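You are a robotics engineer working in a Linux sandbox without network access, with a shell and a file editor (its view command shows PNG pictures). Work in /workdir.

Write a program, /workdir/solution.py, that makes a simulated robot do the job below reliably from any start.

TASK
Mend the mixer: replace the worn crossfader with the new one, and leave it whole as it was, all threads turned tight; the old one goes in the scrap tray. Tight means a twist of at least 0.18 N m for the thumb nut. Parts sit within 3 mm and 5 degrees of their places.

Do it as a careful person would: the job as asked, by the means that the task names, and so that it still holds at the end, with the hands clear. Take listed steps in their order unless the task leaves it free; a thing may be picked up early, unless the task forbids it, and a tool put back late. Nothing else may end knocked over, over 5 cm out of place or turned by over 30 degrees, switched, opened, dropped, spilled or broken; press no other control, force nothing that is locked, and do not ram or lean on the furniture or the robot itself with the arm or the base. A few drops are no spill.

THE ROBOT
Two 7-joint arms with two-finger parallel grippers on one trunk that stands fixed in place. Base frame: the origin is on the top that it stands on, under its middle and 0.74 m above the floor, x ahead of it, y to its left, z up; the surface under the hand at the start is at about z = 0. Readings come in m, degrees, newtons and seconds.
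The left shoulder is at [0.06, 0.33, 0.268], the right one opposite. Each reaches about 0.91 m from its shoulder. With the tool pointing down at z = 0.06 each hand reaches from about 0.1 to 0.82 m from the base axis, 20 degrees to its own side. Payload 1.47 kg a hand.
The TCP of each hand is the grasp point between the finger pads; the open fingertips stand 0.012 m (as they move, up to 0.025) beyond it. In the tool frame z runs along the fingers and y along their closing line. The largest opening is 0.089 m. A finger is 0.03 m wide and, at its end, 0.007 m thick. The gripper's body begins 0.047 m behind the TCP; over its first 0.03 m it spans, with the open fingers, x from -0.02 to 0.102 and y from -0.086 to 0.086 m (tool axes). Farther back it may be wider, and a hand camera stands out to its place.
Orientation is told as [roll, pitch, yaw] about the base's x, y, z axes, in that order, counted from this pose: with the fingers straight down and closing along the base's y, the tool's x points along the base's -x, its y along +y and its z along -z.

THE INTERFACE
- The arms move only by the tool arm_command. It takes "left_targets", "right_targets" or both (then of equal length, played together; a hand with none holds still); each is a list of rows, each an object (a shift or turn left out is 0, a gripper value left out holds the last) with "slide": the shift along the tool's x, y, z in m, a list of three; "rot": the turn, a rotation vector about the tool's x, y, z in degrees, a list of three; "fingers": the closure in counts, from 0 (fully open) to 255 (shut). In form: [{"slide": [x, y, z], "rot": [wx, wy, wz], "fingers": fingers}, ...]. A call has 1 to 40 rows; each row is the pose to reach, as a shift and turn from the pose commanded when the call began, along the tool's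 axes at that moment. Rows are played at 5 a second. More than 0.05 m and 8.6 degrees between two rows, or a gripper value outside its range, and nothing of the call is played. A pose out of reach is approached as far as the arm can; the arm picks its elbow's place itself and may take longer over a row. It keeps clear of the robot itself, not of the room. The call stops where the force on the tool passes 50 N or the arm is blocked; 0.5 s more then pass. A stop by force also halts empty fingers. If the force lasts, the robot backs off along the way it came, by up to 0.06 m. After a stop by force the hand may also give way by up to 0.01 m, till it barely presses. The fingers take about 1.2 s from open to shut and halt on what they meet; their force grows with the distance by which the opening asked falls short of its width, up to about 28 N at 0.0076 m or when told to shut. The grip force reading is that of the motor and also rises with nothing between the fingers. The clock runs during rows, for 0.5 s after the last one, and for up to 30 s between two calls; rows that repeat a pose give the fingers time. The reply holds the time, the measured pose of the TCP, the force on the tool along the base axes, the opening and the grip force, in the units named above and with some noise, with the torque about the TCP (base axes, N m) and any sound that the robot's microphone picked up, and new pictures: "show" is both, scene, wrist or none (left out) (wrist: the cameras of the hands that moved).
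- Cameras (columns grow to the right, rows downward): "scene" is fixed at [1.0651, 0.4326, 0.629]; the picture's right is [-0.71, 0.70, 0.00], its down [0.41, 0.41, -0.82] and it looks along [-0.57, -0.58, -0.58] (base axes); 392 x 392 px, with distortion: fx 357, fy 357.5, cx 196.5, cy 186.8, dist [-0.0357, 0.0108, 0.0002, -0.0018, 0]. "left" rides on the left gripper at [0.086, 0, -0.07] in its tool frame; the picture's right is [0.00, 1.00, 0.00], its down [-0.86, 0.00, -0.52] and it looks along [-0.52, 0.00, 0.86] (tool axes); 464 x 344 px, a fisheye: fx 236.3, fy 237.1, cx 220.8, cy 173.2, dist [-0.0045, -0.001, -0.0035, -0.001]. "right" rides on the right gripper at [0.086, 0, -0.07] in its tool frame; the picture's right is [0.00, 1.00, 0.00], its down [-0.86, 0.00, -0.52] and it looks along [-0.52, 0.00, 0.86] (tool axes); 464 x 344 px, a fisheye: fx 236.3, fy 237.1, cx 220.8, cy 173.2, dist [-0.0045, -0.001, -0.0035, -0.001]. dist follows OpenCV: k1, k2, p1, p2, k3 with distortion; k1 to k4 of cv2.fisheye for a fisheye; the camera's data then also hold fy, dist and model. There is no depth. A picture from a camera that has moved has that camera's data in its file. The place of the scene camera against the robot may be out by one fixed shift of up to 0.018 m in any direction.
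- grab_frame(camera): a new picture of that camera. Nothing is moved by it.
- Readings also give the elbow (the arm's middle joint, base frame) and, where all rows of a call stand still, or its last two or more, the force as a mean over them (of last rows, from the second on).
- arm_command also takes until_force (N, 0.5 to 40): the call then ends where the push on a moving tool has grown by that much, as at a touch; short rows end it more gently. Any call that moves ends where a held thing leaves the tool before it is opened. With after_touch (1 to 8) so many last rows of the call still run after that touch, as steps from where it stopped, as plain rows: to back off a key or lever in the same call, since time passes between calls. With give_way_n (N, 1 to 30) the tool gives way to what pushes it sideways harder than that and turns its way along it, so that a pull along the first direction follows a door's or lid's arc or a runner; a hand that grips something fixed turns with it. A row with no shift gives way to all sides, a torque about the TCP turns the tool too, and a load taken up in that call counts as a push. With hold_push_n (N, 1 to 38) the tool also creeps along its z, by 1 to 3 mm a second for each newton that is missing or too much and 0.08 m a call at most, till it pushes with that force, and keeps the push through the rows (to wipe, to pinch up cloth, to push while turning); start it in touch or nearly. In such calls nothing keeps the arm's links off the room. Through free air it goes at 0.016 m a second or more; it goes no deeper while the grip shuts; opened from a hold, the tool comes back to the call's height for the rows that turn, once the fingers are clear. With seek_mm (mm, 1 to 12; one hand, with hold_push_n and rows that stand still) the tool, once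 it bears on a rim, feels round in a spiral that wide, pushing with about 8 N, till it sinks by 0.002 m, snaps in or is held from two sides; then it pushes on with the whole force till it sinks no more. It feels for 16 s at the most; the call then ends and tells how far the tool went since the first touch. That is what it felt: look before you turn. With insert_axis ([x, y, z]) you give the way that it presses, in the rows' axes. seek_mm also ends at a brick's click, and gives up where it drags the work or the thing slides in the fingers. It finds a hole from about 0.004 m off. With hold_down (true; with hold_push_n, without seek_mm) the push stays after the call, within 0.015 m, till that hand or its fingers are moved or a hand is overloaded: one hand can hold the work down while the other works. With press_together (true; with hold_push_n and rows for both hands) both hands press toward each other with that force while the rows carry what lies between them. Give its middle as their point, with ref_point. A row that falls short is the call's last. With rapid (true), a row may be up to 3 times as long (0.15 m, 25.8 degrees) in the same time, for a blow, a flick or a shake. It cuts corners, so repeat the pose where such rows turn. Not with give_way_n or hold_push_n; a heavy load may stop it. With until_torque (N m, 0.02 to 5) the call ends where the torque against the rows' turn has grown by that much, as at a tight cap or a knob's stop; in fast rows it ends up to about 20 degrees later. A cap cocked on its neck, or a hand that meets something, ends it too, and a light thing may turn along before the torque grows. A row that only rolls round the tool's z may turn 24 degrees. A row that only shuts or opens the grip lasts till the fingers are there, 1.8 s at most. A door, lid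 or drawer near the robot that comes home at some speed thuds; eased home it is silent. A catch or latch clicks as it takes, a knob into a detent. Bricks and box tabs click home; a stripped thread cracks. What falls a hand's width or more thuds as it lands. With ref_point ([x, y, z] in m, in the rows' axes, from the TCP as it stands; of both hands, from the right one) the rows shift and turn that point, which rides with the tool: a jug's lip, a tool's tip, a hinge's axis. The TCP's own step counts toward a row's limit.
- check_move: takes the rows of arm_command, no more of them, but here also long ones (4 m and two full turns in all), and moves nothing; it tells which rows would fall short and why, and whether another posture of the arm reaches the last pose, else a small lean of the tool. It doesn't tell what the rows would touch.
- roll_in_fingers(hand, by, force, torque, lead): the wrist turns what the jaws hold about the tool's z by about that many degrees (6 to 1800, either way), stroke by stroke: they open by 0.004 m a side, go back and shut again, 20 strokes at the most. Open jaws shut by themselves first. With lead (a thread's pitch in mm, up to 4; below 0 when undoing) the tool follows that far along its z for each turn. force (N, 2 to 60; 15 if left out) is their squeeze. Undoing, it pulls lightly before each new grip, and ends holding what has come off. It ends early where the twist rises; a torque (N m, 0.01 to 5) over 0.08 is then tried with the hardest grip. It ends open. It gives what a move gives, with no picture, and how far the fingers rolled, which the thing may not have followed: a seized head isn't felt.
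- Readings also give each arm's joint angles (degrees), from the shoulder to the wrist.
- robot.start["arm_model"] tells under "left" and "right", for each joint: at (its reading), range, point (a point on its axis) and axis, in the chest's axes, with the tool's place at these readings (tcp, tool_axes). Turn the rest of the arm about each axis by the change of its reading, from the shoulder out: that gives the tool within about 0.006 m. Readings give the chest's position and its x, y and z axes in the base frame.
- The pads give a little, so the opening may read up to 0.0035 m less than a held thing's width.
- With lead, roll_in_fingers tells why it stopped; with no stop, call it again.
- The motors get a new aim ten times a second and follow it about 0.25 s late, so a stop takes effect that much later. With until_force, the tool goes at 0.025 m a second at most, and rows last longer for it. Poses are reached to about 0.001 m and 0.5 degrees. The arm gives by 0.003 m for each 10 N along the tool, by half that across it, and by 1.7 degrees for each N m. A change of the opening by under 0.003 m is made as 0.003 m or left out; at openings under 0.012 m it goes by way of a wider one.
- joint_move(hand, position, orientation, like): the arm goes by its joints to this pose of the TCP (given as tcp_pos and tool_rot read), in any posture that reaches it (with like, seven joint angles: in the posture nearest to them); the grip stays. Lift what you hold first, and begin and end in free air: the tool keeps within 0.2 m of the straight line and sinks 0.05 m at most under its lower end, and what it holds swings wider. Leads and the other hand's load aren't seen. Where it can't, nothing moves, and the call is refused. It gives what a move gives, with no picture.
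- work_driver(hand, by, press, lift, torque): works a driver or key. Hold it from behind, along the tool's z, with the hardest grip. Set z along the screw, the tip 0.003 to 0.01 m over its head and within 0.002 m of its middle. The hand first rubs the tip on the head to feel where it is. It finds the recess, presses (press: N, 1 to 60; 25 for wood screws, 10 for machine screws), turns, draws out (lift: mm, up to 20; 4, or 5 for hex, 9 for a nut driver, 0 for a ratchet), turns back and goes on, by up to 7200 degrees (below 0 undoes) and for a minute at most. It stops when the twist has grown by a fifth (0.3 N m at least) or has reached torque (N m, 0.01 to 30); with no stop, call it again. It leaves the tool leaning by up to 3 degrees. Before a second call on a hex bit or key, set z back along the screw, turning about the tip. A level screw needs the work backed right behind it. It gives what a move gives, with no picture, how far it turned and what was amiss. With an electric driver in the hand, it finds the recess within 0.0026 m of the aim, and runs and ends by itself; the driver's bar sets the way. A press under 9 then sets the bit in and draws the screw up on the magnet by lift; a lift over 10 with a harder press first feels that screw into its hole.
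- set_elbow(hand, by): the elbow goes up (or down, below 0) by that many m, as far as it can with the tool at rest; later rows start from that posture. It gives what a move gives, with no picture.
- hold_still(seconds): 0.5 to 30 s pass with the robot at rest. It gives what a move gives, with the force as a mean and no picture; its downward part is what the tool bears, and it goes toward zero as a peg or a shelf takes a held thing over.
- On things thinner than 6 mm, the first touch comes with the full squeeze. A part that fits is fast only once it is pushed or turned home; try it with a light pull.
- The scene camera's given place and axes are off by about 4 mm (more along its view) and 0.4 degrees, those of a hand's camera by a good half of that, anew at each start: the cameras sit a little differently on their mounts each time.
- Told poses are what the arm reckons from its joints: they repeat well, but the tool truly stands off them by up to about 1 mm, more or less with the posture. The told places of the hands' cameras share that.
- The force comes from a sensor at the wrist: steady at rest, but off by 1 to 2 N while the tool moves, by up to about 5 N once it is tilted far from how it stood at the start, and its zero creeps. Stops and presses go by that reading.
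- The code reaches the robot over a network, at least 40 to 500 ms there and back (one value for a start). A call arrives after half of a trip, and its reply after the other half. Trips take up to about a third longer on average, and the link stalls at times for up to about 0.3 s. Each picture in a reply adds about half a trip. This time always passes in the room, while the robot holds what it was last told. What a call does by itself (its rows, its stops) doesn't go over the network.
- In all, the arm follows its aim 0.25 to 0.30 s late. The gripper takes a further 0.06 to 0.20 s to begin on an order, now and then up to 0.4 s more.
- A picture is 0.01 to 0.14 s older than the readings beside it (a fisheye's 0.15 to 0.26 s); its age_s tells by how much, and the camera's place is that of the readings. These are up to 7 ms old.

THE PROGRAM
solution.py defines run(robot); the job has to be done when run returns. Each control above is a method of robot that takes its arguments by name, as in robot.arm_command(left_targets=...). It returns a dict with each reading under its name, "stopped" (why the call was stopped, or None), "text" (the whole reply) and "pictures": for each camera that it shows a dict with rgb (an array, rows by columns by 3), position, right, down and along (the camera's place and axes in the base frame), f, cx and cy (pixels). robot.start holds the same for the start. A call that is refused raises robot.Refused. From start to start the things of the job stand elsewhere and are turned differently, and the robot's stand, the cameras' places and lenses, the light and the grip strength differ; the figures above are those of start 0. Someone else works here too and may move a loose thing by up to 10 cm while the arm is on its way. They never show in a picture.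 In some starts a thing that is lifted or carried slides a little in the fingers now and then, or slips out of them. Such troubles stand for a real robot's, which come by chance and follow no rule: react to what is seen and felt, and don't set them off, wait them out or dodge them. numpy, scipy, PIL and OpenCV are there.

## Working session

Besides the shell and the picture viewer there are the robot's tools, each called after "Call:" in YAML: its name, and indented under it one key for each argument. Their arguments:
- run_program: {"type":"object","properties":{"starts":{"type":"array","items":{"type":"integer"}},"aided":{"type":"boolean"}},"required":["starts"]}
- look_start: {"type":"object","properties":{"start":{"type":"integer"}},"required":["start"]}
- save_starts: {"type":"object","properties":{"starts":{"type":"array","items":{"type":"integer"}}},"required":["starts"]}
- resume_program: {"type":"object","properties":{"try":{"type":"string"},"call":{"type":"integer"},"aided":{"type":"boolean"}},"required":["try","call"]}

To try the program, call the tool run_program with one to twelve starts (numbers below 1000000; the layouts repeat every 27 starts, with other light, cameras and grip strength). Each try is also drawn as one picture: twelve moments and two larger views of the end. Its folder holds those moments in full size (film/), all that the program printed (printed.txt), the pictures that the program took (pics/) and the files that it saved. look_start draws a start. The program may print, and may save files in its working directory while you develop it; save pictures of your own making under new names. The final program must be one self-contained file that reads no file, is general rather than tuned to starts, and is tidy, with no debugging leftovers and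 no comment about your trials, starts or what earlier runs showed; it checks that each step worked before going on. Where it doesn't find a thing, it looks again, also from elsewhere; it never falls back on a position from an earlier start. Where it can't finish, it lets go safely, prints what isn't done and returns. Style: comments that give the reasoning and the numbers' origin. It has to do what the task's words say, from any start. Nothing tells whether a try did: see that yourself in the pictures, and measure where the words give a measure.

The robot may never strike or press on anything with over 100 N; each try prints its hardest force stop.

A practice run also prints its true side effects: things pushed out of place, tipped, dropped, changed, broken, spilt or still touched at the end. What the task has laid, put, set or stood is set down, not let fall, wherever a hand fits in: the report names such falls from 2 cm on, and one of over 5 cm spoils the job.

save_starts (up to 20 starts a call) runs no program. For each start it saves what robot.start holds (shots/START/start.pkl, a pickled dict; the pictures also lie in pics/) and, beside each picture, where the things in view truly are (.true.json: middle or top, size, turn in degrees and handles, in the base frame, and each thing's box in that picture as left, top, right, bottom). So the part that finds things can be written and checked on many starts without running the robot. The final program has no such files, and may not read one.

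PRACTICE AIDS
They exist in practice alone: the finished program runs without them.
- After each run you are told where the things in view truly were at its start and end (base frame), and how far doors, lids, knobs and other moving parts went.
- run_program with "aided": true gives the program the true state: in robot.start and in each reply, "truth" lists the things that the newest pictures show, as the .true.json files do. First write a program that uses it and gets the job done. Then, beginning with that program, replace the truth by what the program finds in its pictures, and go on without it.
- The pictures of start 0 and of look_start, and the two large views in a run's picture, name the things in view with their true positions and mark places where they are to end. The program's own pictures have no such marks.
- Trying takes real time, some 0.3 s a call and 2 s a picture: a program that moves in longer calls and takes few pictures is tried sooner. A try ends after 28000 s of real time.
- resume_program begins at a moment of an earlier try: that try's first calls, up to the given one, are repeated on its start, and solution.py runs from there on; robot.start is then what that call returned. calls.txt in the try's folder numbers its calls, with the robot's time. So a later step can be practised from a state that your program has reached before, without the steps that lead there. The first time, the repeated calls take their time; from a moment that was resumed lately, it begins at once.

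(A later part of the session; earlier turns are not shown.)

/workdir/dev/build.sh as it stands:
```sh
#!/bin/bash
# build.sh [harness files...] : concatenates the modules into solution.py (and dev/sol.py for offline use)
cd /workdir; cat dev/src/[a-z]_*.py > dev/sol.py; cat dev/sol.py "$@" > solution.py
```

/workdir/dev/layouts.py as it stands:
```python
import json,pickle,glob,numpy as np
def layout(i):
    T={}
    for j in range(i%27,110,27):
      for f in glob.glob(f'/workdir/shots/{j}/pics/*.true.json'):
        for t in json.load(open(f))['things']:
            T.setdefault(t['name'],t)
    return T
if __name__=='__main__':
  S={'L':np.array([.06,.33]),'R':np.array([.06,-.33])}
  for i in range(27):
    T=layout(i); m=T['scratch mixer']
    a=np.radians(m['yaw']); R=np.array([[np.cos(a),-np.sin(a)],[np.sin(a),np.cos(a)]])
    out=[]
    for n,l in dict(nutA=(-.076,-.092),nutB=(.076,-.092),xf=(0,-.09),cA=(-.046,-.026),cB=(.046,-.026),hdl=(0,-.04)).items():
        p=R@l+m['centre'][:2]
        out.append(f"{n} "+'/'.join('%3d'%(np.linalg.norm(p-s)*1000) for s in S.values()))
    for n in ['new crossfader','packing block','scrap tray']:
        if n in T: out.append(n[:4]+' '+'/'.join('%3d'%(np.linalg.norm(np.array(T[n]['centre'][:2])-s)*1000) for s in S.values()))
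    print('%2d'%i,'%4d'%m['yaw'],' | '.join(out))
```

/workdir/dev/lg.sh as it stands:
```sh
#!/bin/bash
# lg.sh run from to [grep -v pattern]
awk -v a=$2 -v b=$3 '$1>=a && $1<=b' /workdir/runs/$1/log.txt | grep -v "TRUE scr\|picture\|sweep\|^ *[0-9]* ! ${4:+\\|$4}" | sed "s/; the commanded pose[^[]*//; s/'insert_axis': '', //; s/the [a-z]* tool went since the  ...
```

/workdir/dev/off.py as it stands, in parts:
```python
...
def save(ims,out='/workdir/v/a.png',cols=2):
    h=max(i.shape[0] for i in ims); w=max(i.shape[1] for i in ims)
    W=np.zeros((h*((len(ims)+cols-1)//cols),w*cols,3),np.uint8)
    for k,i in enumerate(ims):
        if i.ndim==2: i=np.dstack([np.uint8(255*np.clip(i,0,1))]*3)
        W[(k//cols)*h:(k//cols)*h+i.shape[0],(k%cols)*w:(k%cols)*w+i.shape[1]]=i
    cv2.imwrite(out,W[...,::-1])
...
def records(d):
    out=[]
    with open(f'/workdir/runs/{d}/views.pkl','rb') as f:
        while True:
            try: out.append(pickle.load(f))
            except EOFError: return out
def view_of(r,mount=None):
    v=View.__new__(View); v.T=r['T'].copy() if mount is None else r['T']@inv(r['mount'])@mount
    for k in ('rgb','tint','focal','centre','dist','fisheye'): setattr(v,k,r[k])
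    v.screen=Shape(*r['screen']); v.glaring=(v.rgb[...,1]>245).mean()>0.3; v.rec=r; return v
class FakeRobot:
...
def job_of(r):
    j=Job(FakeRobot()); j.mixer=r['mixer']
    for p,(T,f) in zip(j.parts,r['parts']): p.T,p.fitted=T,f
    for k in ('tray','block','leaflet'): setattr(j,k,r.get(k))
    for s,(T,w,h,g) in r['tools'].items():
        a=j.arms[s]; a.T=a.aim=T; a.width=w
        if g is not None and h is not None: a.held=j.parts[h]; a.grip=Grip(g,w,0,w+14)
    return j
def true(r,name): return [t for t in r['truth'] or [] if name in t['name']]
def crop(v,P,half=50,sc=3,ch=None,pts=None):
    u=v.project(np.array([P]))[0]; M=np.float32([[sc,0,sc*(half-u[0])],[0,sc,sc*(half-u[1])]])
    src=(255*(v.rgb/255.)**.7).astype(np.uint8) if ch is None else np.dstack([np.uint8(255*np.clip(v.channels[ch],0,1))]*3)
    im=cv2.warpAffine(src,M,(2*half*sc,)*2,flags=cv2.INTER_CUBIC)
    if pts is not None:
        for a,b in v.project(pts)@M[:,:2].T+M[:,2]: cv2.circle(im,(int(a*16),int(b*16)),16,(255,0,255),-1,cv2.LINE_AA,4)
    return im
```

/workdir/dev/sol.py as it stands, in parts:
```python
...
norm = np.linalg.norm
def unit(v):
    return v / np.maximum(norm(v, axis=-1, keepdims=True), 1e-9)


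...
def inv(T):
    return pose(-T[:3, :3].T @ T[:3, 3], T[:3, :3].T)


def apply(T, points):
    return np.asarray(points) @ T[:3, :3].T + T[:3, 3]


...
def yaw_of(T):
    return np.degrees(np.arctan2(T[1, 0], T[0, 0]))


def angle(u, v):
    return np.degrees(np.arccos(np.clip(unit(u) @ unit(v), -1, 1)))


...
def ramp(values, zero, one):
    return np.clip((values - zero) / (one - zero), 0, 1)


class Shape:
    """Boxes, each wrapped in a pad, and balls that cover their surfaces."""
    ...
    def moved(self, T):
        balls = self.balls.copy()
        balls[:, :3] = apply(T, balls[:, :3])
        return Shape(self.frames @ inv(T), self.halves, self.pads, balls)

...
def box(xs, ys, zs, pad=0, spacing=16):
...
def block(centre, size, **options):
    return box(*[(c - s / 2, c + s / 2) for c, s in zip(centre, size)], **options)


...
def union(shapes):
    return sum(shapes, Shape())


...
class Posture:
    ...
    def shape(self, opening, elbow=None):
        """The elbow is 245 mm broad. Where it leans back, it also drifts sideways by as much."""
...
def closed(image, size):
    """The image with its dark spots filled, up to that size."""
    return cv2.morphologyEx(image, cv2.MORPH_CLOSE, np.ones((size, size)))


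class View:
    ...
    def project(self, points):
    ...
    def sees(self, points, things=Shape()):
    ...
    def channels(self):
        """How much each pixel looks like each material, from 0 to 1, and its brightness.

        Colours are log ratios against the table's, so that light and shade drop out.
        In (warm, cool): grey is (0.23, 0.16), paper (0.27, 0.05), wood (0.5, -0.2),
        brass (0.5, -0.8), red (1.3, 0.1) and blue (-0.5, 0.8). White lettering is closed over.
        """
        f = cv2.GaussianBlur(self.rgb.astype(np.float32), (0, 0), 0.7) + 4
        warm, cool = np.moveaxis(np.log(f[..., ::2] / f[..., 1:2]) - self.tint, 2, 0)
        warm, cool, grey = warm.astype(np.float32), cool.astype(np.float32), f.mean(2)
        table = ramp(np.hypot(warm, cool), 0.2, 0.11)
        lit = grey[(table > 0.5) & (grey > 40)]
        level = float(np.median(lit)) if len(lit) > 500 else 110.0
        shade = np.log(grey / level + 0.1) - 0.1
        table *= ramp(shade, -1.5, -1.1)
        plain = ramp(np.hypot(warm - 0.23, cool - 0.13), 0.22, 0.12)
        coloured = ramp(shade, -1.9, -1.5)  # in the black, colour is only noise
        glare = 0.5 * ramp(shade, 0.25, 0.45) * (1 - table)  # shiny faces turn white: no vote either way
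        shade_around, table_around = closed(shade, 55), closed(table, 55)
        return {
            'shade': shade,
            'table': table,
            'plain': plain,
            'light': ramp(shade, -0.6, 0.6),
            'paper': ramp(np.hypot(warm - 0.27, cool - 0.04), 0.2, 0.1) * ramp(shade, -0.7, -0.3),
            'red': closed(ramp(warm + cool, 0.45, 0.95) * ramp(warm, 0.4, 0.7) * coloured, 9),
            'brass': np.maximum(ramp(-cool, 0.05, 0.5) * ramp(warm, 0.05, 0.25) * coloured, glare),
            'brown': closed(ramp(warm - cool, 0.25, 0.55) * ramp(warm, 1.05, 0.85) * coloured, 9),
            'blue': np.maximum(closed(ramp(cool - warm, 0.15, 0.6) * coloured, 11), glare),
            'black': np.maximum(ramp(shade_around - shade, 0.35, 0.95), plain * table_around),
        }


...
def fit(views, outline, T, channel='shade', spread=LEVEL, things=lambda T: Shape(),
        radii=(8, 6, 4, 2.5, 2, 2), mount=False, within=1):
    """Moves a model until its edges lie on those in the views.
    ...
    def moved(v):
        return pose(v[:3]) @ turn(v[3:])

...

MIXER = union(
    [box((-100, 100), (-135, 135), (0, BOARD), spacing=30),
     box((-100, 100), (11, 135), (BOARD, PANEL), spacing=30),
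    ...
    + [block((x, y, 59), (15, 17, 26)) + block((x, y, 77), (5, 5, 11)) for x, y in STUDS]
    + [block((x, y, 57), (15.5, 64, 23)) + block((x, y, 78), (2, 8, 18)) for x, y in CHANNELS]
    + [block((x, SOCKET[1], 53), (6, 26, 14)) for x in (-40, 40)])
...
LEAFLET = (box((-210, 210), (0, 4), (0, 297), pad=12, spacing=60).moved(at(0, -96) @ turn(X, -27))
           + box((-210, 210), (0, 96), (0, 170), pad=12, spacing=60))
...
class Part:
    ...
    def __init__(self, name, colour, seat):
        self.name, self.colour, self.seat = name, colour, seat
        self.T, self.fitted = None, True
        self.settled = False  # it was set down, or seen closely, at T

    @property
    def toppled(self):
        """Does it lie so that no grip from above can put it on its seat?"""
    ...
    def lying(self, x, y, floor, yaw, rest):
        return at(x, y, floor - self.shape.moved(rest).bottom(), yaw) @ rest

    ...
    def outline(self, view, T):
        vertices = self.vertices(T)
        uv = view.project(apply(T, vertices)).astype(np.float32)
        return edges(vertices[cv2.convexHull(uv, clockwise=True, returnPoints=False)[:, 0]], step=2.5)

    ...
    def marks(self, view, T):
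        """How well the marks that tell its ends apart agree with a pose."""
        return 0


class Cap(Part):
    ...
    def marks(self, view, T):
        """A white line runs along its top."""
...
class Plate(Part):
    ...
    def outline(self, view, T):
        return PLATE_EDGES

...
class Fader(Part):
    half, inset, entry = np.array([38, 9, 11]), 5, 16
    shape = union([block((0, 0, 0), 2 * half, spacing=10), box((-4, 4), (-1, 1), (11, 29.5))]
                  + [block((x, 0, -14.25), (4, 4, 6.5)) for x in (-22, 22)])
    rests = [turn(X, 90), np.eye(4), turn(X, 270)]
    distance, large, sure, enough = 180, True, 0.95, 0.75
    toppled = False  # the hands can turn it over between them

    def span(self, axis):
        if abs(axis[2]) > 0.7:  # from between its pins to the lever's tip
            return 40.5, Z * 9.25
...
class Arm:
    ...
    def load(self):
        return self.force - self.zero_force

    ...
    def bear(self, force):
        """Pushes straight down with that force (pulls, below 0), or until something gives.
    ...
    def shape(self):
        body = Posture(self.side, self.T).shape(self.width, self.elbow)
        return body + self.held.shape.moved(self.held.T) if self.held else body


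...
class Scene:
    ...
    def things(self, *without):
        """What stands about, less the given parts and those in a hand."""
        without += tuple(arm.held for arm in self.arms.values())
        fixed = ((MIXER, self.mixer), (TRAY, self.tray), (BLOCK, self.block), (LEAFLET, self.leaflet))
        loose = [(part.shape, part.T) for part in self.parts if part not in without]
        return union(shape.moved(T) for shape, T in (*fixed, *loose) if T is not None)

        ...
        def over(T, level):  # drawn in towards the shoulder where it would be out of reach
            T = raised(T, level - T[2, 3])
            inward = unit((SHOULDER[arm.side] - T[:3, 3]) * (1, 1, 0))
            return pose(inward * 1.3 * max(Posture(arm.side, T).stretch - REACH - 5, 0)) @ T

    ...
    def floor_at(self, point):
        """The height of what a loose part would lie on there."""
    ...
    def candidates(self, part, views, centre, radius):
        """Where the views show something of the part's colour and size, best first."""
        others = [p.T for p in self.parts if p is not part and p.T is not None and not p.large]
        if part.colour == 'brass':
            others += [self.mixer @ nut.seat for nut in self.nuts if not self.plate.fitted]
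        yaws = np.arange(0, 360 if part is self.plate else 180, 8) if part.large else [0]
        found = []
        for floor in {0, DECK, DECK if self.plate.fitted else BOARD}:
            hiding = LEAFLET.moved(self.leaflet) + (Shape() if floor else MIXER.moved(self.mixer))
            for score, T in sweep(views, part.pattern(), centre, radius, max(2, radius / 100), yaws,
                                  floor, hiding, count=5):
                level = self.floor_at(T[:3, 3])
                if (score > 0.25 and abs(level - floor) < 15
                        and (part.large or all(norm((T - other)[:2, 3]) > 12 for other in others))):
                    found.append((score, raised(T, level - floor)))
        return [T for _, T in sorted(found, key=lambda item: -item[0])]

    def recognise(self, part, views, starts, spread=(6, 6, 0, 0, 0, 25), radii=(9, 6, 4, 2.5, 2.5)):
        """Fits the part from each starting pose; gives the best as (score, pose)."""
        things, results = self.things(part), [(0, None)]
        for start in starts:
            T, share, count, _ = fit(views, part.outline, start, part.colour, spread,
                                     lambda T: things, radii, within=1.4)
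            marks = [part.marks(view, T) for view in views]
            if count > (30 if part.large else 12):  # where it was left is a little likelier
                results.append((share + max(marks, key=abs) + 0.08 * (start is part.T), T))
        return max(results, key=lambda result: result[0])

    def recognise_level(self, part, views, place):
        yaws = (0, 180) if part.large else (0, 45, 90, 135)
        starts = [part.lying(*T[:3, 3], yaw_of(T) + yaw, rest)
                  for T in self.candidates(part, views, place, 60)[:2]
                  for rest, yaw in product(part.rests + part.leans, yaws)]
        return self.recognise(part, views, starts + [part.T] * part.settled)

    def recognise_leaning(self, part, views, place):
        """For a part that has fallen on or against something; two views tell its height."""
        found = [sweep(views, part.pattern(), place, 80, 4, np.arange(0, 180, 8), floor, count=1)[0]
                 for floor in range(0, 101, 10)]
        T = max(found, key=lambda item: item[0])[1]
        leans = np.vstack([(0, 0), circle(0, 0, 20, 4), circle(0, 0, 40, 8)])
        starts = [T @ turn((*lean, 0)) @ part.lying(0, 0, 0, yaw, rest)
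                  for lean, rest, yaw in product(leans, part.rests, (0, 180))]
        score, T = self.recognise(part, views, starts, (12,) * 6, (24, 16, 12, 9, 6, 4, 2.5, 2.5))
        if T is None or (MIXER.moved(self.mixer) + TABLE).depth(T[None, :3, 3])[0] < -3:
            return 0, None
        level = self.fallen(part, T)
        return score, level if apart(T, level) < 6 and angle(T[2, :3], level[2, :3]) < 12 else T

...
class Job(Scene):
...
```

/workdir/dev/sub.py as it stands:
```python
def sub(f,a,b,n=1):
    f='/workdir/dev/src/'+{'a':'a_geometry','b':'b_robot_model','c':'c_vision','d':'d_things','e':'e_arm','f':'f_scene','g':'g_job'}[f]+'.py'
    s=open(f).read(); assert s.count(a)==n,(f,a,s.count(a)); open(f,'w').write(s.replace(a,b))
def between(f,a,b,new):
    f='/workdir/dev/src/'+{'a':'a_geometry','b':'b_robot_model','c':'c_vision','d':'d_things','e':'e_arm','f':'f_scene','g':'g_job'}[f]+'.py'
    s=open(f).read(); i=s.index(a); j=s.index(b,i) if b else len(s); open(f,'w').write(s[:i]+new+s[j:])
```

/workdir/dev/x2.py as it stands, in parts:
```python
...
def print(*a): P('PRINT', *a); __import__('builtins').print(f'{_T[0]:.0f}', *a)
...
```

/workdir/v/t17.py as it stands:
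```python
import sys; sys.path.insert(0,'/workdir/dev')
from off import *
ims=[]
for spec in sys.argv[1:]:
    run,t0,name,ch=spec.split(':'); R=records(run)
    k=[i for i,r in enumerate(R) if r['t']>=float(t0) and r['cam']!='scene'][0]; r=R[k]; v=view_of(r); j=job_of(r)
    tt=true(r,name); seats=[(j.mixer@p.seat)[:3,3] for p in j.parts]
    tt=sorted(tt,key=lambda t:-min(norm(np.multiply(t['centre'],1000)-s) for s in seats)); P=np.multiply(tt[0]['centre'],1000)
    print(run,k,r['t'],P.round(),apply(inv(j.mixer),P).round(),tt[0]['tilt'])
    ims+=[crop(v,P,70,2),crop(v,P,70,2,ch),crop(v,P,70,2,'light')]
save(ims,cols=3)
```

View /workdir/v/a.png

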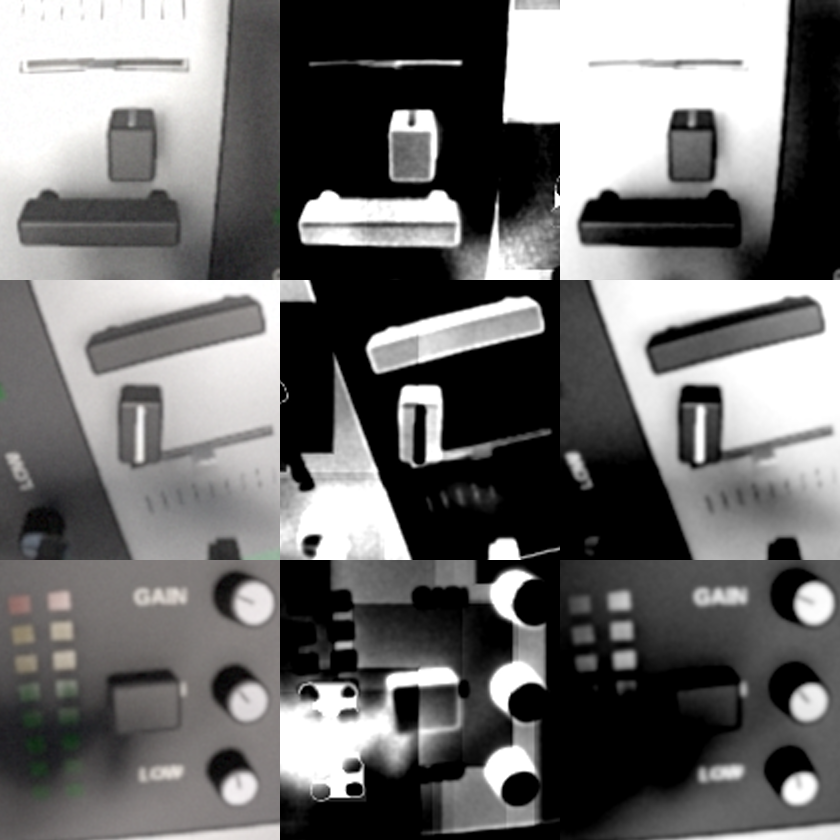

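```bash
cd /workdir; nproc; cat > v/mkset.py <<'E'
# collects close views of loose small parts, one or two for each place where one has lain
import sys; sys.path.insert(0,'/workdir/dev')
from off import *
import os
cases=[]
for run in sorted(os.listdir('runs')):
    if run[:3]<'020' or not os.path.exists(f'runs/{run}/views.pkl'): continue
    R=records(run); seen={}
    if not R or 'tools' not in R[0]: continue
    j=Job(FakeRobot())
    for k,r in enumerate(R):
        if r['cam']=='scene' or r['mixer'] is None or not r['truth'] or any(t[2] is not None for t in r['tools'].values()): continue
        v=view_of(r)
        for t in r['truth']:
            idx=[i for i,p in enumerate(j.parts[:5]) if p.name==t['name']]
            if not idx: continue
            P=np.multiply(t['centre'],1000)
            if any(norm(P-(r['mixer']@j.parts[i].seat)[:3,3])<8 for i in idx): continue
            if norm(P-v.T[:3,3])>215 or not v.sees(P[None]+Z*8)[0] or norm(v.project(P[None])[0]-v.centre)>120: continue
            others=[np.multiply(u['centre'],1000) for u in r['truth'] if u['name']==t['name'] and u is not t]
            free=[i for i in idx if not r['parts'][i][1] and not any(norm(o-r['parts'][i][0][:3,3])<8 for o in others)]
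            if not free: continue
            i=min(free,key=lambda i:norm(P-r['parts'][i][0][:3,3])); key=(t['name'],tuple((P/3).round()))
            parked=t['tilt']<3 and P[2]<12 and norm(P-r['parts'][i][0][:3,3])<4 and key not in seen
            seen.setdefault(key,[] if not parked else None)
            if seen[key] is not None and len(seen[key])<2:
                seen[key].append(k); cases.append(dict(run=run,k=k,i=i,P=P,t=t,r={**r}))
pickle.dump(cases,open('v/cases.pkl','wb')); print(len(cases))
from collections import Counter
print(Counter((c['t']['name'][:9],'top' if c['P'][2]>40 else 'table') for c in cases))
E
python3 v/mkset.py
cat > v/evset.py <<'E'
import sys; sys.path.insert(0,'/workdir/dev')
from off import *
from multiprocessing import Pool
cases=pickle.load(open('v/cases.pkl','rb')); name=sys.argv[1] if len(sys.argv)>1 else ''
def one(n):
    c=cases[n]; j=job_of(c['r']); v=view_of(c['r']); p=j.parts[c['i']]; p.settled=False
    rng=np.random.default_rng(n); place=c['P']+np.r_[rng.uniform(-20,20,2),0]
    s,T=j.recognise_level(p,[v],place)
    d=99 if T is None else norm(T[:2,3]-c['P'][:2]); tilt=-1 if T is None else angle(T[:3,2],Z)
    return n,s,d,tilt,(d<3 and abs(tilt-c['t']['tilt'])<25 and s>p.enough), (d>8 and s>p.enough)
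with Pool(2) as P: res=P.map(one,[n for n,c in enumerate(cases) if name in c['t']['name']])
for n,s,d,tilt,ok,false in res:
    c=cases[n]
    if not ok: print(n,c['run'][1:3]+c['run'][9:],c['k'],c['t']['name'][:5],apply(inv(c['r']['mixer']),c['P']).round().astype(int),'tilt',c['t']['tilt'],'-> s %.2f d %.0f tilt %.0f'%(s,d,tilt),'FALSE' if false else '')
print('ok',sum(r[4] for r in res),'false',sum(r[5] for r in res),'of',len(res))
E
time OMP_NUM_THREADS=1 python3 v/evset.py
```

```text
2
159
Counter({('channel f', 'table'): 49, ('thumb nut', 'table'): 45, ('crossfade', 'table'): 26, ('crossfade', 'top'): 20, ('channel f', 'top'): 12, ('thumb nut', 'top'): 7})
13 2172 55 chann [238   2   7] tilt 90 -> s 0.47 d 15 tilt 90 
15 2172 59 chann [343  20   7] tilt 90 -> s 0.45 d 8 tilt 90 
19 2261 22 thumb [-22 -83  87] tilt 90 -> s 0.78 d 3 tilt 0 
20 2261 23 thumb [-22 -83  87] tilt 90 -> s 0.49 d 3 tilt 90 
39 2272 42 chann [346  39   7] tilt 90 -> s 0.58 d 5 tilt 90 
42 2272 46 chann [358  29   7] tilt 90 -> s 0.53 d 1 tilt 180 
44 2274 20 thumb [-297   11   12] tilt 90 -> s 0.81 d 3 tilt 38 
46 2280 18 thumb [-322 -164    8] tilt 180 -> s 0.66 d 3 tilt 90 
54 2280 31 thumb [-312 -312   13] tilt 90 -> s 0.74 d 3 tilt 0 
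60 2561 30 cross [ 155 -141    9] tilt 0 -> s 0.66 d 3 tilt 0 
63 2561 39 chann [  25 -127   82] tilt 90 -> s 0.74 d 56 tilt 180 FALSE
64 2561 40 chann [ 292 -276    7] tilt 90 -> s 0.57 d 6 tilt 90 
67 2561 52 chann [ 282 -270    7] tilt 90 -> s 0.95 d 0 tilt 180 
72 2561 61 chann [ 343 -232   11] tilt 90 -> s 0.66 d 3 tilt 90 
74 2561 66 thumb [-25 127  82] tilt 0 -> s 0.97 d 35 tilt 90 FALSE
75 2561 69 thumb [-85  31 121] tilt 0 -> s 0.00 d 99 tilt -1 
83 2562 24 cross [  51 -234   11] tilt 90 -> s 0.70 d 6 tilt 0 
86 2562 35 chann [ 120 -189    9] tilt 0 -> s 0.50 d 3 tilt 90 
88 2562 40 chann [  81 -162   11] tilt 90 -> s 0.58 d 1 tilt 180 
92 2562 53 chann [  13 -105   83] tilt 0 -> s 0.42 d 18 tilt 180 
93 2569 24 cross [142  33  11] tilt 90 -> s 0.66 d 3 tilt 90 
100 2569 44 chann [27 10 83] tilt 1 -> s 0.55 d 46 tilt 90 FALSE
101 2569 45 chann [27 10 83] tilt 1 -> s 0.42 d 8 tilt 90 
117 2569 90 thumb [-245 -143   13] tilt 90 -> s 0.89 d 3 tilt 38 
120 2572 16 cross [163  36   9] tilt 0 -> s 1.17 d 3 tilt 0 
123 2572 94 chann [-24 -17  86] tilt 90 -> s 0.42 d 44 tilt 180 
133 2574 113 chann [116 177   7] tilt 90 -> s 0.68 d 4 tilt 90 
139 2574 141 chann [-27 -10  83] tilt 0 -> s 0.00 d 99 tilt -1 
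140 2574 181 chann [-27 -10  83] tilt 0 -> s 0.00 d 99 tilt -1 
141 2574 183 thumb [-183 -140   11] tilt 162 -> s 0.80 d 4 tilt 90 
142 2574 185 thumb [-183 -140   11] tilt 162 -> s 0.92 d 4 tilt 90 
149 2580 37 chann [150 246   7] tilt 90 -> s 0.42 d 3 tilt 90 
151 2580 75 chann [29 70 82] tilt 90 -> s 0.58 d 30 tilt 0 FALSE
152 2580 76 chann [29 70 82] tilt 90 -> s 0.00 d 99 tilt -1 
156 2580 162 thumb [-370 -195    8] tilt 180 -> s 0.82 d 7 tilt 90 
ok 124 false 4 of 159
real	1m19.577s
user	2m30.017s
sys	0m2.096s
```

```bash
cd /workdir; cat > v/shw.py <<'E'
import sys; sys.path.insert(0,'/workdir/dev')
from off import *
cases=pickle.load(open('v/cases.pkl','rb')); ims=[]
for n in map(int,sys.argv[2:]):
    c=cases[n]; v=view_of(c['r']); a=crop(v,c['P'],36,2); cv2.putText(a,str(n),(2,14),0,.5,(255,255,0)); ims+=[a]+[crop(v,c['P'],36,2,ch) for ch in sys.argv[1].split(',')]
save(ims,cols=6)
E
python3 v/shw.py black 13 15 39 42 64 67 72 86 88 133 149 63 92 100 101 123 139 151
```

```text
(no output)
```

View /workdir/v/a.png

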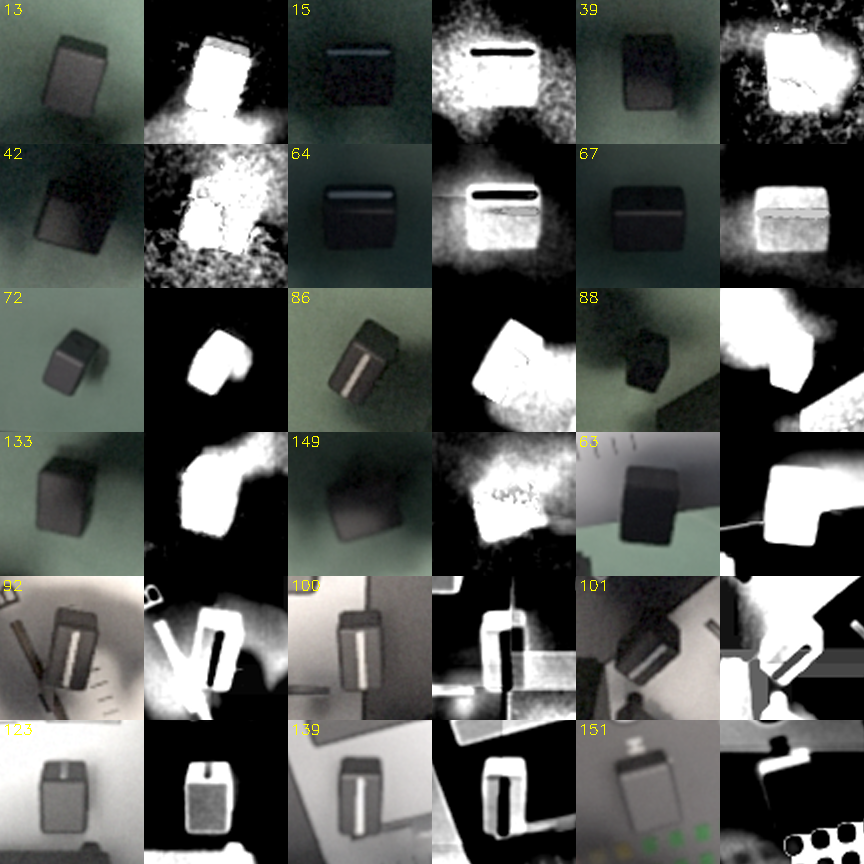

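```bash
cd /workdir; cat dev/sub.py; cat > v/evb.py <<'E'
# black cap: start from the true place, compare edge channels
import sys; sys.path.insert(0,'/workdir/dev')
from off import *
from multiprocessing import Pool
cases=[c for c in pickle.load(open('v/cases.pkl','rb')) if c['t']['name'][:2]=='ch']
def chans(v):
    f = cv2.GaussianBlur(v.rgb.astype(np.float32), (0, 0), 0.7) + 4
    warm, cool = np.moveaxis(np.log(f[..., ::2] / f[..., 1:2]) - v.tint, 2, 0)
    hue=(0.8*warm+0.6*cool).astype(np.float32); sh=v.channels['shade']; hs=cv2.GaussianBlur(hue,(0,0),0.8)
    d=dict(black=v.channels['black'],dark=-sh,d1=-sh+hue,d2=-sh+2*hue,d3=-.7*sh+3*hs,d4=-1.5*sh+2*hs,d5=-sh+2*hs+.3*v.channels['black'])
    v.channels.update(d); return list(d)
def one(n):
    c=cases[n]; j=job_of(c['r']); v=view_of(c['r']); p=j.parts[c['i']]; rng=np.random.default_rng(n); out=[]
    P=c['P']+np.r_[rng.uniform(-4,4,2),0]; fl=j.floor_at(c['P'])
    starts=[p.lying(*P[:2],fl,yaw,rest) for rest,yaw in product(p.rests,(0,45,90,135))]
    Q=c['P']+np.r_[40*unit(rng.normal(size=2)),0]
    wrong=[p.lying(*Q[:2],j.floor_at(Q),yaw,rest) for rest,yaw in product(p.rests,(0,45,90,135))]
    for ch in chans(v):
        p.colour=ch; s,T=j.recognise(p,[v],starts); w=j.recognise(p,[v],wrong)[0]
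        d=99 if T is None else norm(T[:2,3]-c['P'][:2]); tilt=-1 if T is None else angle(T[:3,2],Z)
        out.append((s,d,abs(tilt-c['t']['tilt'])<25,w))
    return out,chans(v)
with Pool(2) as P: res=P.map(one,range(len(cases)))
A=np.array([r[0] for r in res])
for k,ch in enumerate(res[0][1]):
    s,d,t,w=A[:,k].T; print(ch,'d<3:',(d<3).sum(),'tilt ok',t.sum(),'both',((d<3)&(t>0)).sum(),'score pct',np.percentile(s,(0,5,15,50)).round(2),'wrong',np.percentile(w,(50,85,95,100)).round(2),len(s))
E
time OMP_NUM_THREADS=1 python3 v/evb.py
```

```text
def sub(f,a,b,n=1):
    f='/workdir/dev/src/'+{'a':'a_geometry','b':'b_robot_model','c':'c_vision','d':'d_things','e':'e_arm','f':'f_scene','g':'g_job'}[f]+'.py'
    s=open(f).read(); assert s.count(a)==n,(f,a,s.count(a)); open(f,'w').write(s.replace(a,b))
def between(f,a,b,new):
    f='/workdir/dev/src/'+{'a':'a_geometry','b':'b_robot_model','c':'c_vision','d':'d_things','e':'e_arm','f':'f_scene','g':'g_job'}[f]+'.py'
    s=open(f).read(); i=s.index(a); j=s.index(b,i) if b else len(s); open(f,'w').write(s[:i]+new+s[j:])
black d<3: 56 tilt ok 56.0 both 51 score pct [0.39 0.58 0.68 0.82] wrong [0.   0.   0.37 0.47] 61
dark d<3: 55 tilt ok 58.0 both 52 score pct [0.47 0.58 0.68 0.87] wrong [0.   0.   0.   0.34] 61
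d1 d<3: 55 tilt ok 54.0 both 49 score pct [0.47 0.55 0.66 0.87] wrong [0.   0.   0.   0.34] 61
d2 d<3: 57 tilt ok 54.0 both 50 score pct [0.45 0.5  0.64 0.82] wrong [0.   0.   0.39 0.67] 61
d3 d<3: 55 tilt ok 53.0 both 49 score pct [0.37 0.42 0.58 0.8 ] wrong [0.   0.   0.   0.42] 61
d4 d<3: 55 tilt ok 54.0 both 48 score pct [0.47 0.61 0.68 0.89] wrong [0.   0.   0.39 0.5 ] 61
d5 d<3: 57 tilt ok 60.0 both 56 score pct [0.53 0.61 0.71 0.87] wrong [0.   0.   0.39 0.54] 61
real	3m39.705s
user	6m53.930s
sys	0m1.212s
```

```bash
cd /workdir; W=160 dev/lg.sh 025_start74 238 315 "TRUE thumb\|TRUE chan\|view \|r set_el\| [0-9]*r " | head -24; echo ....; W=160 dev/lg.sh 025_start80 296 372 "TRUE thumb\|TRUE chan\|view " | head -44;  python3 v/t17.py "025_start74:250:crossfader cap:red" "025_start80:304:crossfader cap:red" "025_start74:1575:thumb:brass"
```

```text
 240 PRINT INJECT drop crossfader cap [604. 20. 112.]
 244 > recover
 246 > put_aside crossfader cap
 246 > fetch crossfader cap
 246 > find crossfader cap left None
 261 recognise crossfader cap 0 starts 0.00 None
 261 TRUE crossfader cap (606 29 11) 165.0 90
 261 recognise crossfader cap 24 starts 0.68 (604.5 29.4 11.0) yaw 74.6 up (-1.00 0.00 0.00)
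 261 TRUE crossfader cap (606 29 11) 165.0 90
 266 recognise crossfader cap 24 starts 0.50 (605.4 28.3 11.0) yaw 82.1 up (-1.00 0.00 0.00)
 266 TRUE crossfader cap (606 29 11) 165.0 90
 282 recognise crossfader cap 0 starts 0.00 None
 282 TRUE crossfader cap (606 29 11) 165.0 90
 282 recognise crossfader cap 48 starts 0.00 None
 282 TRUE crossfader cap (606 29 11) 165.0 90
 284 recognise crossfader cap 0 starts 0.00 None
 284 TRUE crossfader cap (606 29 11) 165.0 90
 284 recognise crossfader cap 48 starts 0.00 None
 284 TRUE crossfader cap (606 29 11) 165.0 90
 286 recognise crossfader cap 0 starts 0.00 None
 286 TRUE crossfader cap (606 29 11) 165.0 90
 286 recognise crossfader cap 48 starts 0.00 None
 286 TRUE crossfader cap (606 29 11) 165.0 90
 286 > overview
....
 297 #165 l 10r (612.9 89.7 146.2) (0 0 153) F(0.1 -0.2 0.4) Tz -0.02 w14.1 j7 -5 
 298 #166 l 1r (639.6 96.2 145.9) (0 0 153) F(-0.3 -0.4 0.3) Tz -0.03 w14.1 j7 -7 
 298 PRINT INJECT drop crossfader cap [640. 96. 126.]
 300 #167 l 1r (639.8 96.9 146.3) (0 0 153) F(0.1 0.1 0.4) Tz -0.02 w26.3 j7 -7 
 301 #168 l 2r (639.8 96.9 146.2) (0 0 153) F(0.0 -0.2 0.6) Tz -0.02 w26.3 j7 -7 
 302 #169 l 1r (639.8 96.9 146.2) (0 0 153) F(0.2 0.0 0.5) Tz -0.03 w0.0 j7 -7 
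 302 > recover
 304 #170 l 1r (639.8 96.9 146.2) (0 0 153) F(0.3 -0.1 0.5) Tz -0.02 w28.1 j7 -7 
 305 #171 l 3r (638.4 98.6 176.2) (0 0 153) F(0.2 0.3 0.6) Tz -0.03 w28.1 j7 -7 
 305 > put_aside crossfader cap
 305 > fetch crossfader cap
 305 > find crossfader cap left (642.3 95.6 105.0) yaw -27.4 up (-0.14 0.00 -0.99)
 307 #172 l 4r (625.7 105.2 153.2) (0 -8 153) F(-0.1 0.1 0.2) Tz -0.02 w28.1 j7 -6 
 308 #173 l 1r (625.7 105.2 153.2) (0 -8 153) F(-0.1 0.1 0.2) Tz -0.02 w35.9 j7 -6 
 308 recognise crossfader cap 0 starts 0.00 None
 308 TRUE crossfader cap (641 95 83) 55.0 0
 308 recognise crossfader cap 24 starts 1.17 (641.0 95.4 83.5) yaw -35.8
 308 TRUE crossfader cap (641 95 83) 55.0 0
 312 #175 l 10r (643.8 107.7 153.6) (-1 -6 76) F(0.0 0.2 0.5) Tz -0.03 w35.9 j7 -76 
 314 #176 l 3r (649.0 107.8 153.0) (-0 -8 53) F(-0.1 -0.1 0.5) Tz -0.02 w35.9 j7 -97 
 314 recognise crossfader cap 24 starts 1.10 (641.3 95.4 83.5) yaw -35.4
 314 TRUE crossfader cap (641 95 83) 55.0 0
 314 > grasp left grip(w14 (0.0 0.0 19.6) z(0.00 0.00 -1.00)) crossfader cap
 317 #178 l 1r (649.4 108.9 153.1) (-0 -8 53) F(0.0 0.2 0.5) Tz -0.03 w28.1 j7 -97 
 319 #179 l 10r (642.1 98.5 153.0) (-1 -0 129) F(-0.2 0.0 0.4) Tz -0.02 w28.1 j7 -28 
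 321 #180 l 4r (640.4 96.8 137.7) (-0 0 145) F(0.2 -0.1 0.5) Tz -0.02 w28.1 j7 -14 
 323 #181 l 7r (640.8 95.9 111.5) (-0 0 145) F(0.1 0.0 1.0) Tz -0.03 w28.1 j7 -14 {'until_force': 6} row 7: TOUCH
 323 > recover
 325 #182 l 1r (640.6 96.0 111.2) (-0 0 145) F(-0.2 0.3 0.5) Tz -0.03 w42.2 j7 -14 
 326 #183 l 3r (640.0 96.1 140.5) (-0 0 145) F(0.2 0.6 0.0) Tz -0.02 w42.2 j7 -14 
 326 PRINT Trying again: the fingers did not close on the crossfader cap
 326 > put_aside crossfader cap
 326 > fetch crossfader cap
 326 > find crossfader cap left (641.3 95.4 103.1) yaw -35.4 up (0.00 0.00 -1.00)
 328 #184 l 3r (620.3 110.8 149.9) (0 0 144) F(0.0 0.1 0.4) Tz -0.02 w42.2 j7 -15 
 328 recognise crossfader cap 1 starts 1.22 (641.1 95.6 83.5) yaw -35.9
 328 TRUE crossfader cap (641 95 83) 55.0 0
 328 > grasp left grip(w14 (0.0 0.0 19.6) z(0.00 0.00 -1.00)) crossfader cap
 330 #186 l 1r (620.5 110.8 149.7) (0 0 144) F(0.2 -0.2 0.5) Tz -0.02 w28.1 j7 -15 
 331 #187 l 3r (641.4 96.0 136.8) (0 0 144) F(-0.2 0.3 0.5) Tz -0.02 w28.1 j7 -15 
 333 #188 l 7r (640.8 96.5 111.7) (0 0 144) F(-0.2 0.0 1.4) Tz -0.02 w28.1 j7 -15 {'until_force': 6} row 7: TOUCH
 333 > recover
 334 #189 l 1r (640.8 96.5 111.6) (0 0 144) F(0.2 0.0 0.5) Tz -0.02 w42.2 j7 -15 
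 336 #190 l 3r (640.5 96.5 141.5) (0 0 144) F(-0.1 -0.3 0.1) Tz -0.03 w42.2 j7 -14 
025_start74 21 261.0 [606.  29.  11.] [-114.  -94.   11.] 90
025_start80 25 308.5 [641.  95.  83.] [-20. -83.  83.] 0
025_start74 183 1575.8 [580. -50.  11.] [-183. -140.   11.] 162
```

View /workdir/v/a.png

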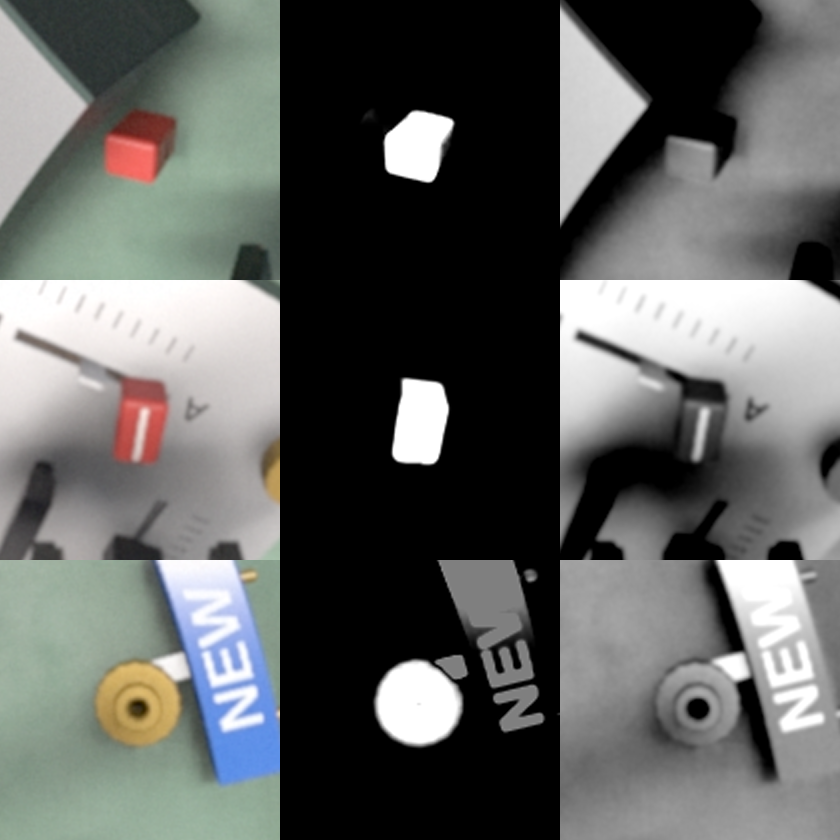

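```bash
cd /workdir; W=150 dev/lg.sh 025_start74 1572 1640 "TRUE c\|view \|r set_el\| [0-9]*r \|TRUE thumb" | head -20; cat > v/t18.py <<'E'
import sys; sys.path.insert(0,'/workdir/dev')
from off import *
ims=[]
for spec in sys.argv[1:]:
    run,ks,i=spec.split(':'); R=records(run); ks=list(map(int,ks.split(','))); r=R[ks[-1]]; j=job_of(r); p=j.parts[int(i)]; vs=[view_of(R[k]) for k in ks]
    P=min([np.multiply(t['centre'],1000) for t in true(r,p.name)],key=lambda P:norm(P-p.T[:3,3])); p.settled=False
    s,T=j.recognise_level(p,vs,P); print(spec,P.round(),'%.2f'%s,T[:3,3].round(1),T[2,:3].round(2),[round(p.marks(v,T),2) for v in vs],[round(norm(v.T[:3,3]-P)) for v in vs])
    for v in vs:
        pts=apply(T,p.outline(v,T)[:,:3]); ims.append(crop(v,P,35,4,pts=pts[v.sees(pts,j.things(p))]))
save(ims,cols=3)
E
python3 v/t18.py 025_start74:21:0 025_start74:21,22:0 025_start74:183:3 025_start74:183,184:3
```

```text
1572 > put_aside thumb nut
1572 > fetch thumb nut
1572 > find thumb nut left None
1576 recognise thumb nut 0 starts 0.00 None
1576 recognise thumb nut 0 starts 0.00 None
1593 recognise thumb nut 0 starts 0.00 None
1593 recognise thumb nut 24 starts 0.78 (579.5 -50.2 12.4) yaw 71.7 up (0.00 1.00 0.00)
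1601 recognise thumb nut 48 starts 0.66 (579.6 -50.0 12.4) yaw 60.6 up (0.00 1.00 0.00)
1601 > recover
1606 PRINT Trying again: no hand can get at the thumb nut
1606 > put_aside thumb nut
1606 > fetch thumb nut
1606 > find thumb nut right None
1608 recognise thumb nut 1 starts 0.00 None
1608 recognise thumb nut 25 starts 0.98 (578.4 -50.0 12.4) yaw 1.4 up (-0.00 1.00 0.00)
1620 recognise thumb nut 49 starts 0.83 (577.5 -50.0 12.4) yaw 11.5 up (0.00 1.00 0.00)
1620 > recover
1624 PRINT Trying again: no hand can get at the thumb nut
1624 > put_aside thumb nut
1624 > fetch thumb nut
025_start74:21:0 [606.  29.  11.] 0.76 [604.4  29.4  11. ] [-1.  0.  0.] [0] [153]
025_start74:21,22:0 [606.  29.  11.] 0.45 [604.6  29.1  11. ] [-1.  0.  0.] [0, 0] [153, 152]
025_start74:183:3 [580. -50.  11.] 0.82 [576.6 -49.9  12.4] [0. 1. 0.] [0.1] [144]
025_start74:183,184:3 [580. -50.  11.] 0.65 [582.3 -46.   12.4] [ 0. -1. -0.] [0.1, np.float32(-0.03)] [144, 374]
```

View /workdir/v/a.png

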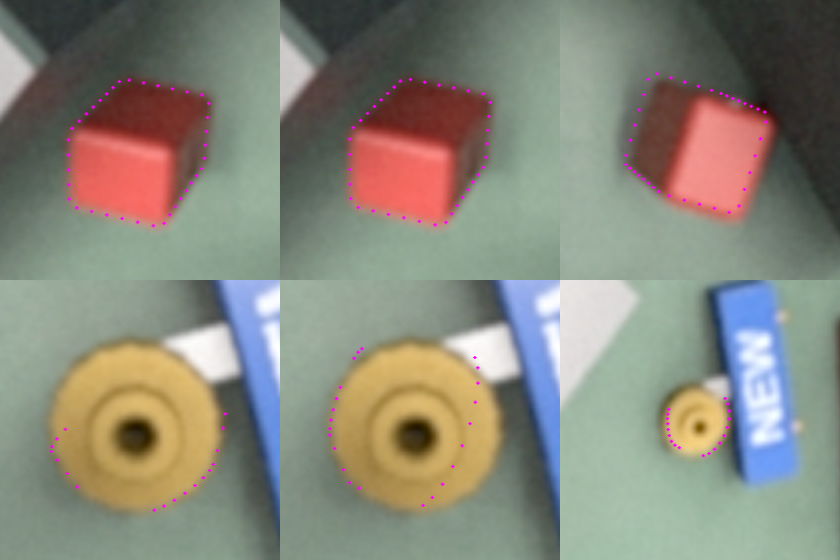

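```bash
cd /workdir; cp -r dev/src dev/bak/src025; cat > /tmp/e1.py <<'E'
import sys; sys.path.insert(0,'/workdir/dev')
from sub import *
# edge channel for the black caps
sub('c',"""        shade_around, table_around = closed(shade, 55), closed(table, 55)
""","""        black = np.maximum(ramp(closed(shade, 55) - shade, 0.35, 0.95), plain * closed(table, 55))
""")
sub('c',"""            'black': np.maximum(ramp(shade_around - shade, 0.35, 0.95), plain * table_around),
""","""            'black': black,
            'dark': 0.3 * black - shade + cv2.GaussianBlur(1.6 * warm + 1.2 * cool, (0, 0), 0.8),
""")
sub('c',"""        brass (0.5, -0.8), red (1.3, 0.1) and blue (-0.5, 0.8). White lettering is closed over.
""","""        brass (0.5, -0.8), red (1.3, 0.1) and blue (-0.5, 0.8). White lettering is closed over.
        A shadow is black as well; 'dark' has no upper end, so a black thing's edge still shows in it.
""")
sub('d',"""        self.name, self.colour, self.seat = name, colour, seat
        self.T, self.fitted = None, True
        self.settled = False  # it was set down, or seen closely, at T
""","""        self.name, self.colour, self.seat = name, colour, seat
        self.edge = 'dark' if colour == 'black' else colour
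        self.T, self.fitted = None, True
        self.settled = False  # it was set down, or seen closely, at T
        self.misses = 0  # searches for it that have failed
""")
# levers
sub('d',"block((x, y, 78), (2, 8, 18))","block((x, y, 78), (7, 8, 18))")
sub('d',"box((-4, 4), (-1, 1), (11, 29.5))]","box((-4, 4), (-3.5, 3.5), (11, 29.5))]")
sub('d',"""MIXER = union(
""","""# The faders' levers are 2 mm thin, but are drawn as thick as a finger so that none can be overlooked.
MIXER = union(
""")
between('f',"        others = [p.T for p in self.parts if p is not part and p.T is not None and not p.large]","        yaws = np.arange(0, 360 if part is self.plate",
"""        others = [p for p in self.parts if p is not part and (p.fitted or p.settled)]
        known = union([LEAFLET.moved(self.leaflet), MIXER.moved(self.mixer)] + [p.shape.moved(p.T) for p in others])
        taken = [p.T for p in others if not p.large]
        if part.colour == 'brass':  # the bare studs are brass too
            taken += [self.mixer @ nut.seat for nut in self.nuts if not self.plate.fitted]
""")
sub('f',"""            hiding = LEAFLET.moved(self.leaflet) + (Shape() if floor else MIXER.moved(self.mixer))
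""","")
sub('f',"floor, hiding, count=5):","floor, known, count=5):")
sub('f',"all(norm((T - other)[:2, 3]) > 12 for other in others)","all(norm((T - other)[:2, 3]) > 12 for other in taken)")
sub('f',"""            T, share, count, _ = fit(views, part.outline, start, part.colour, spread,
                                     lambda T: things, radii, within=1.4)
""","""            # Two views may disagree by 2 mm, which a small part's outline would not bear.
            T, share, count, _ = fit(views, part.outline, start, part.edge, spread, lambda T: things,
                                     radii, mount=len(views) > 1 and not part.large, within=1.4)
""")
between('f',"    def recognise_level(","    def recognise_leaning(",
'''    def recognise_level(self, part, views, place):
        yaws = (0, 180) if part.large else (0, 45, 90, 135)
        results = [self.recognise(part, views, [part.T] * part.settled)]
        for k, T in enumerate(self.candidates(part, views, place, 60)[:5]):
            if k < 2 or max(score for score, _ in results) < part.sure:
                results.append(self.recognise(part, views, [part.lying(*T[:3, 3], yaw_of(T) + yaw, rest)
                                                            for rest, yaw in product(part.rests + part.leans, yaws)]))
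        return max(results, key=lambda result: result[0])

''')
E
python3 /tmp/e1.py; dev/build.sh; time OMP_NUM_THREADS=1 python3 v/evset.py
```

```text
11 2172 36 chann [157 -28   7] tilt 90 -> s 0.95 d 3 tilt 90 
14 2172 56 chann [238   2   7] tilt 90 -> s 0.55 d 10 tilt 90 FALSE
15 2172 59 chann [343  20   7] tilt 90 -> s 1.17 d 52 tilt 0 FALSE
19 2261 22 thumb [-22 -83  87] tilt 90 -> s 0.69 d 3 tilt 0 
20 2261 23 thumb [-22 -83  87] tilt 90 -> s 0.49 d 2 tilt 90 
26 2270 27 chann [208 257   7] tilt 90 -> s 1.17 d 50 tilt 0 FALSE
27 2270 28 chann [208 257   7] tilt 90 -> s 1.05 d 50 tilt 0 FALSE
29 2270 30 chann [244 253   7] tilt 90 -> s 1.30 d 87 tilt 0 FALSE
34 2272 37 chann [132 -19   7] tilt 90 -> s 0.78 d 5 tilt 0 
39 2272 42 chann [346  39   7] tilt 90 -> s 0.66 d 3 tilt 90 
41 2272 45 chann [358  29   7] tilt 90 -> s 1.13 d 61 tilt 0 FALSE
42 2272 46 chann [358  29   7] tilt 90 -> s 0.74 d 59 tilt 90 FALSE
44 2274 20 thumb [-297   11   12] tilt 90 -> s 0.81 d 3 tilt 38 
46 2280 18 thumb [-322 -164    8] tilt 180 -> s 0.66 d 3 tilt 90 
54 2280 31 thumb [-312 -312   13] tilt 90 -> s 0.74 d 3 tilt 0 
60 2561 30 cross [ 155 -141    9] tilt 0 -> s 0.71 d 11 tilt 90 FALSE
67 2561 52 chann [ 282 -270    7] tilt 90 -> s 0.89 d 1 tilt 180 
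74 2561 66 thumb [-25 127  82] tilt 0 -> s 0.97 d 35 tilt 90 FALSE
75 2561 69 thumb [-85  31 121] tilt 0 -> s 0.00 d 99 tilt -1 
83 2562 24 cross [  51 -234   11] tilt 90 -> s 0.70 d 6 tilt 0 
86 2562 35 chann [ 120 -189    9] tilt 0 -> s 0.53 d 5 tilt 180 
93 2569 24 cross [142  33  11] tilt 90 -> s 0.66 d 3 tilt 90 
100 2569 44 chann [27 10 83] tilt 1 -> s 0.58 d 37 tilt 90 FALSE
101 2569 45 chann [27 10 83] tilt 1 -> s 0.63 d 6 tilt 180 
117 2569 90 thumb [-245 -143   13] tilt 90 -> s 0.89 d 3 tilt 38 
120 2572 16 cross [163  36   9] tilt 0 -> s 1.17 d 3 tilt 0 
133 2574 113 chann [116 177   7] tilt 90 -> s 0.63 d 4 tilt 90 
136 2574 134 chann [245 186   9] tilt 180 -> s 0.58 d 1 tilt 90 
139 2574 141 chann [-27 -10  83] tilt 0 -> s 0.58 d 60 tilt 90 FALSE
140 2574 181 chann [-27 -10  83] tilt 0 -> s 0.63 d 9 tilt 0 FALSE
141 2574 183 thumb [-183 -140   11] tilt 162 -> s 0.80 d 4 tilt 90 
142 2574 185 thumb [-183 -140   11] tilt 162 -> s 0.98 d 4 tilt 90 
149 2580 37 chann [150 246   7] tilt 90 -> s 0.42 d 6 tilt 90 
150 2580 39 chann [150 246   7] tilt 90 -> s 0.53 d 1 tilt 180 
151 2580 75 chann [29 70 82] tilt 90 -> s 0.52 d 31 tilt 0 
152 2580 76 chann [29 70 82] tilt 90 -> s 0.42 d 38 tilt 90 
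156 2580 162 thumb [-370 -195    8] tilt 180 -> s 0.82 d 7 tilt 90 
ok 122 false 12 of 159
real	1m40.425s
user	3m4.843s
sys	0m1.436s
```

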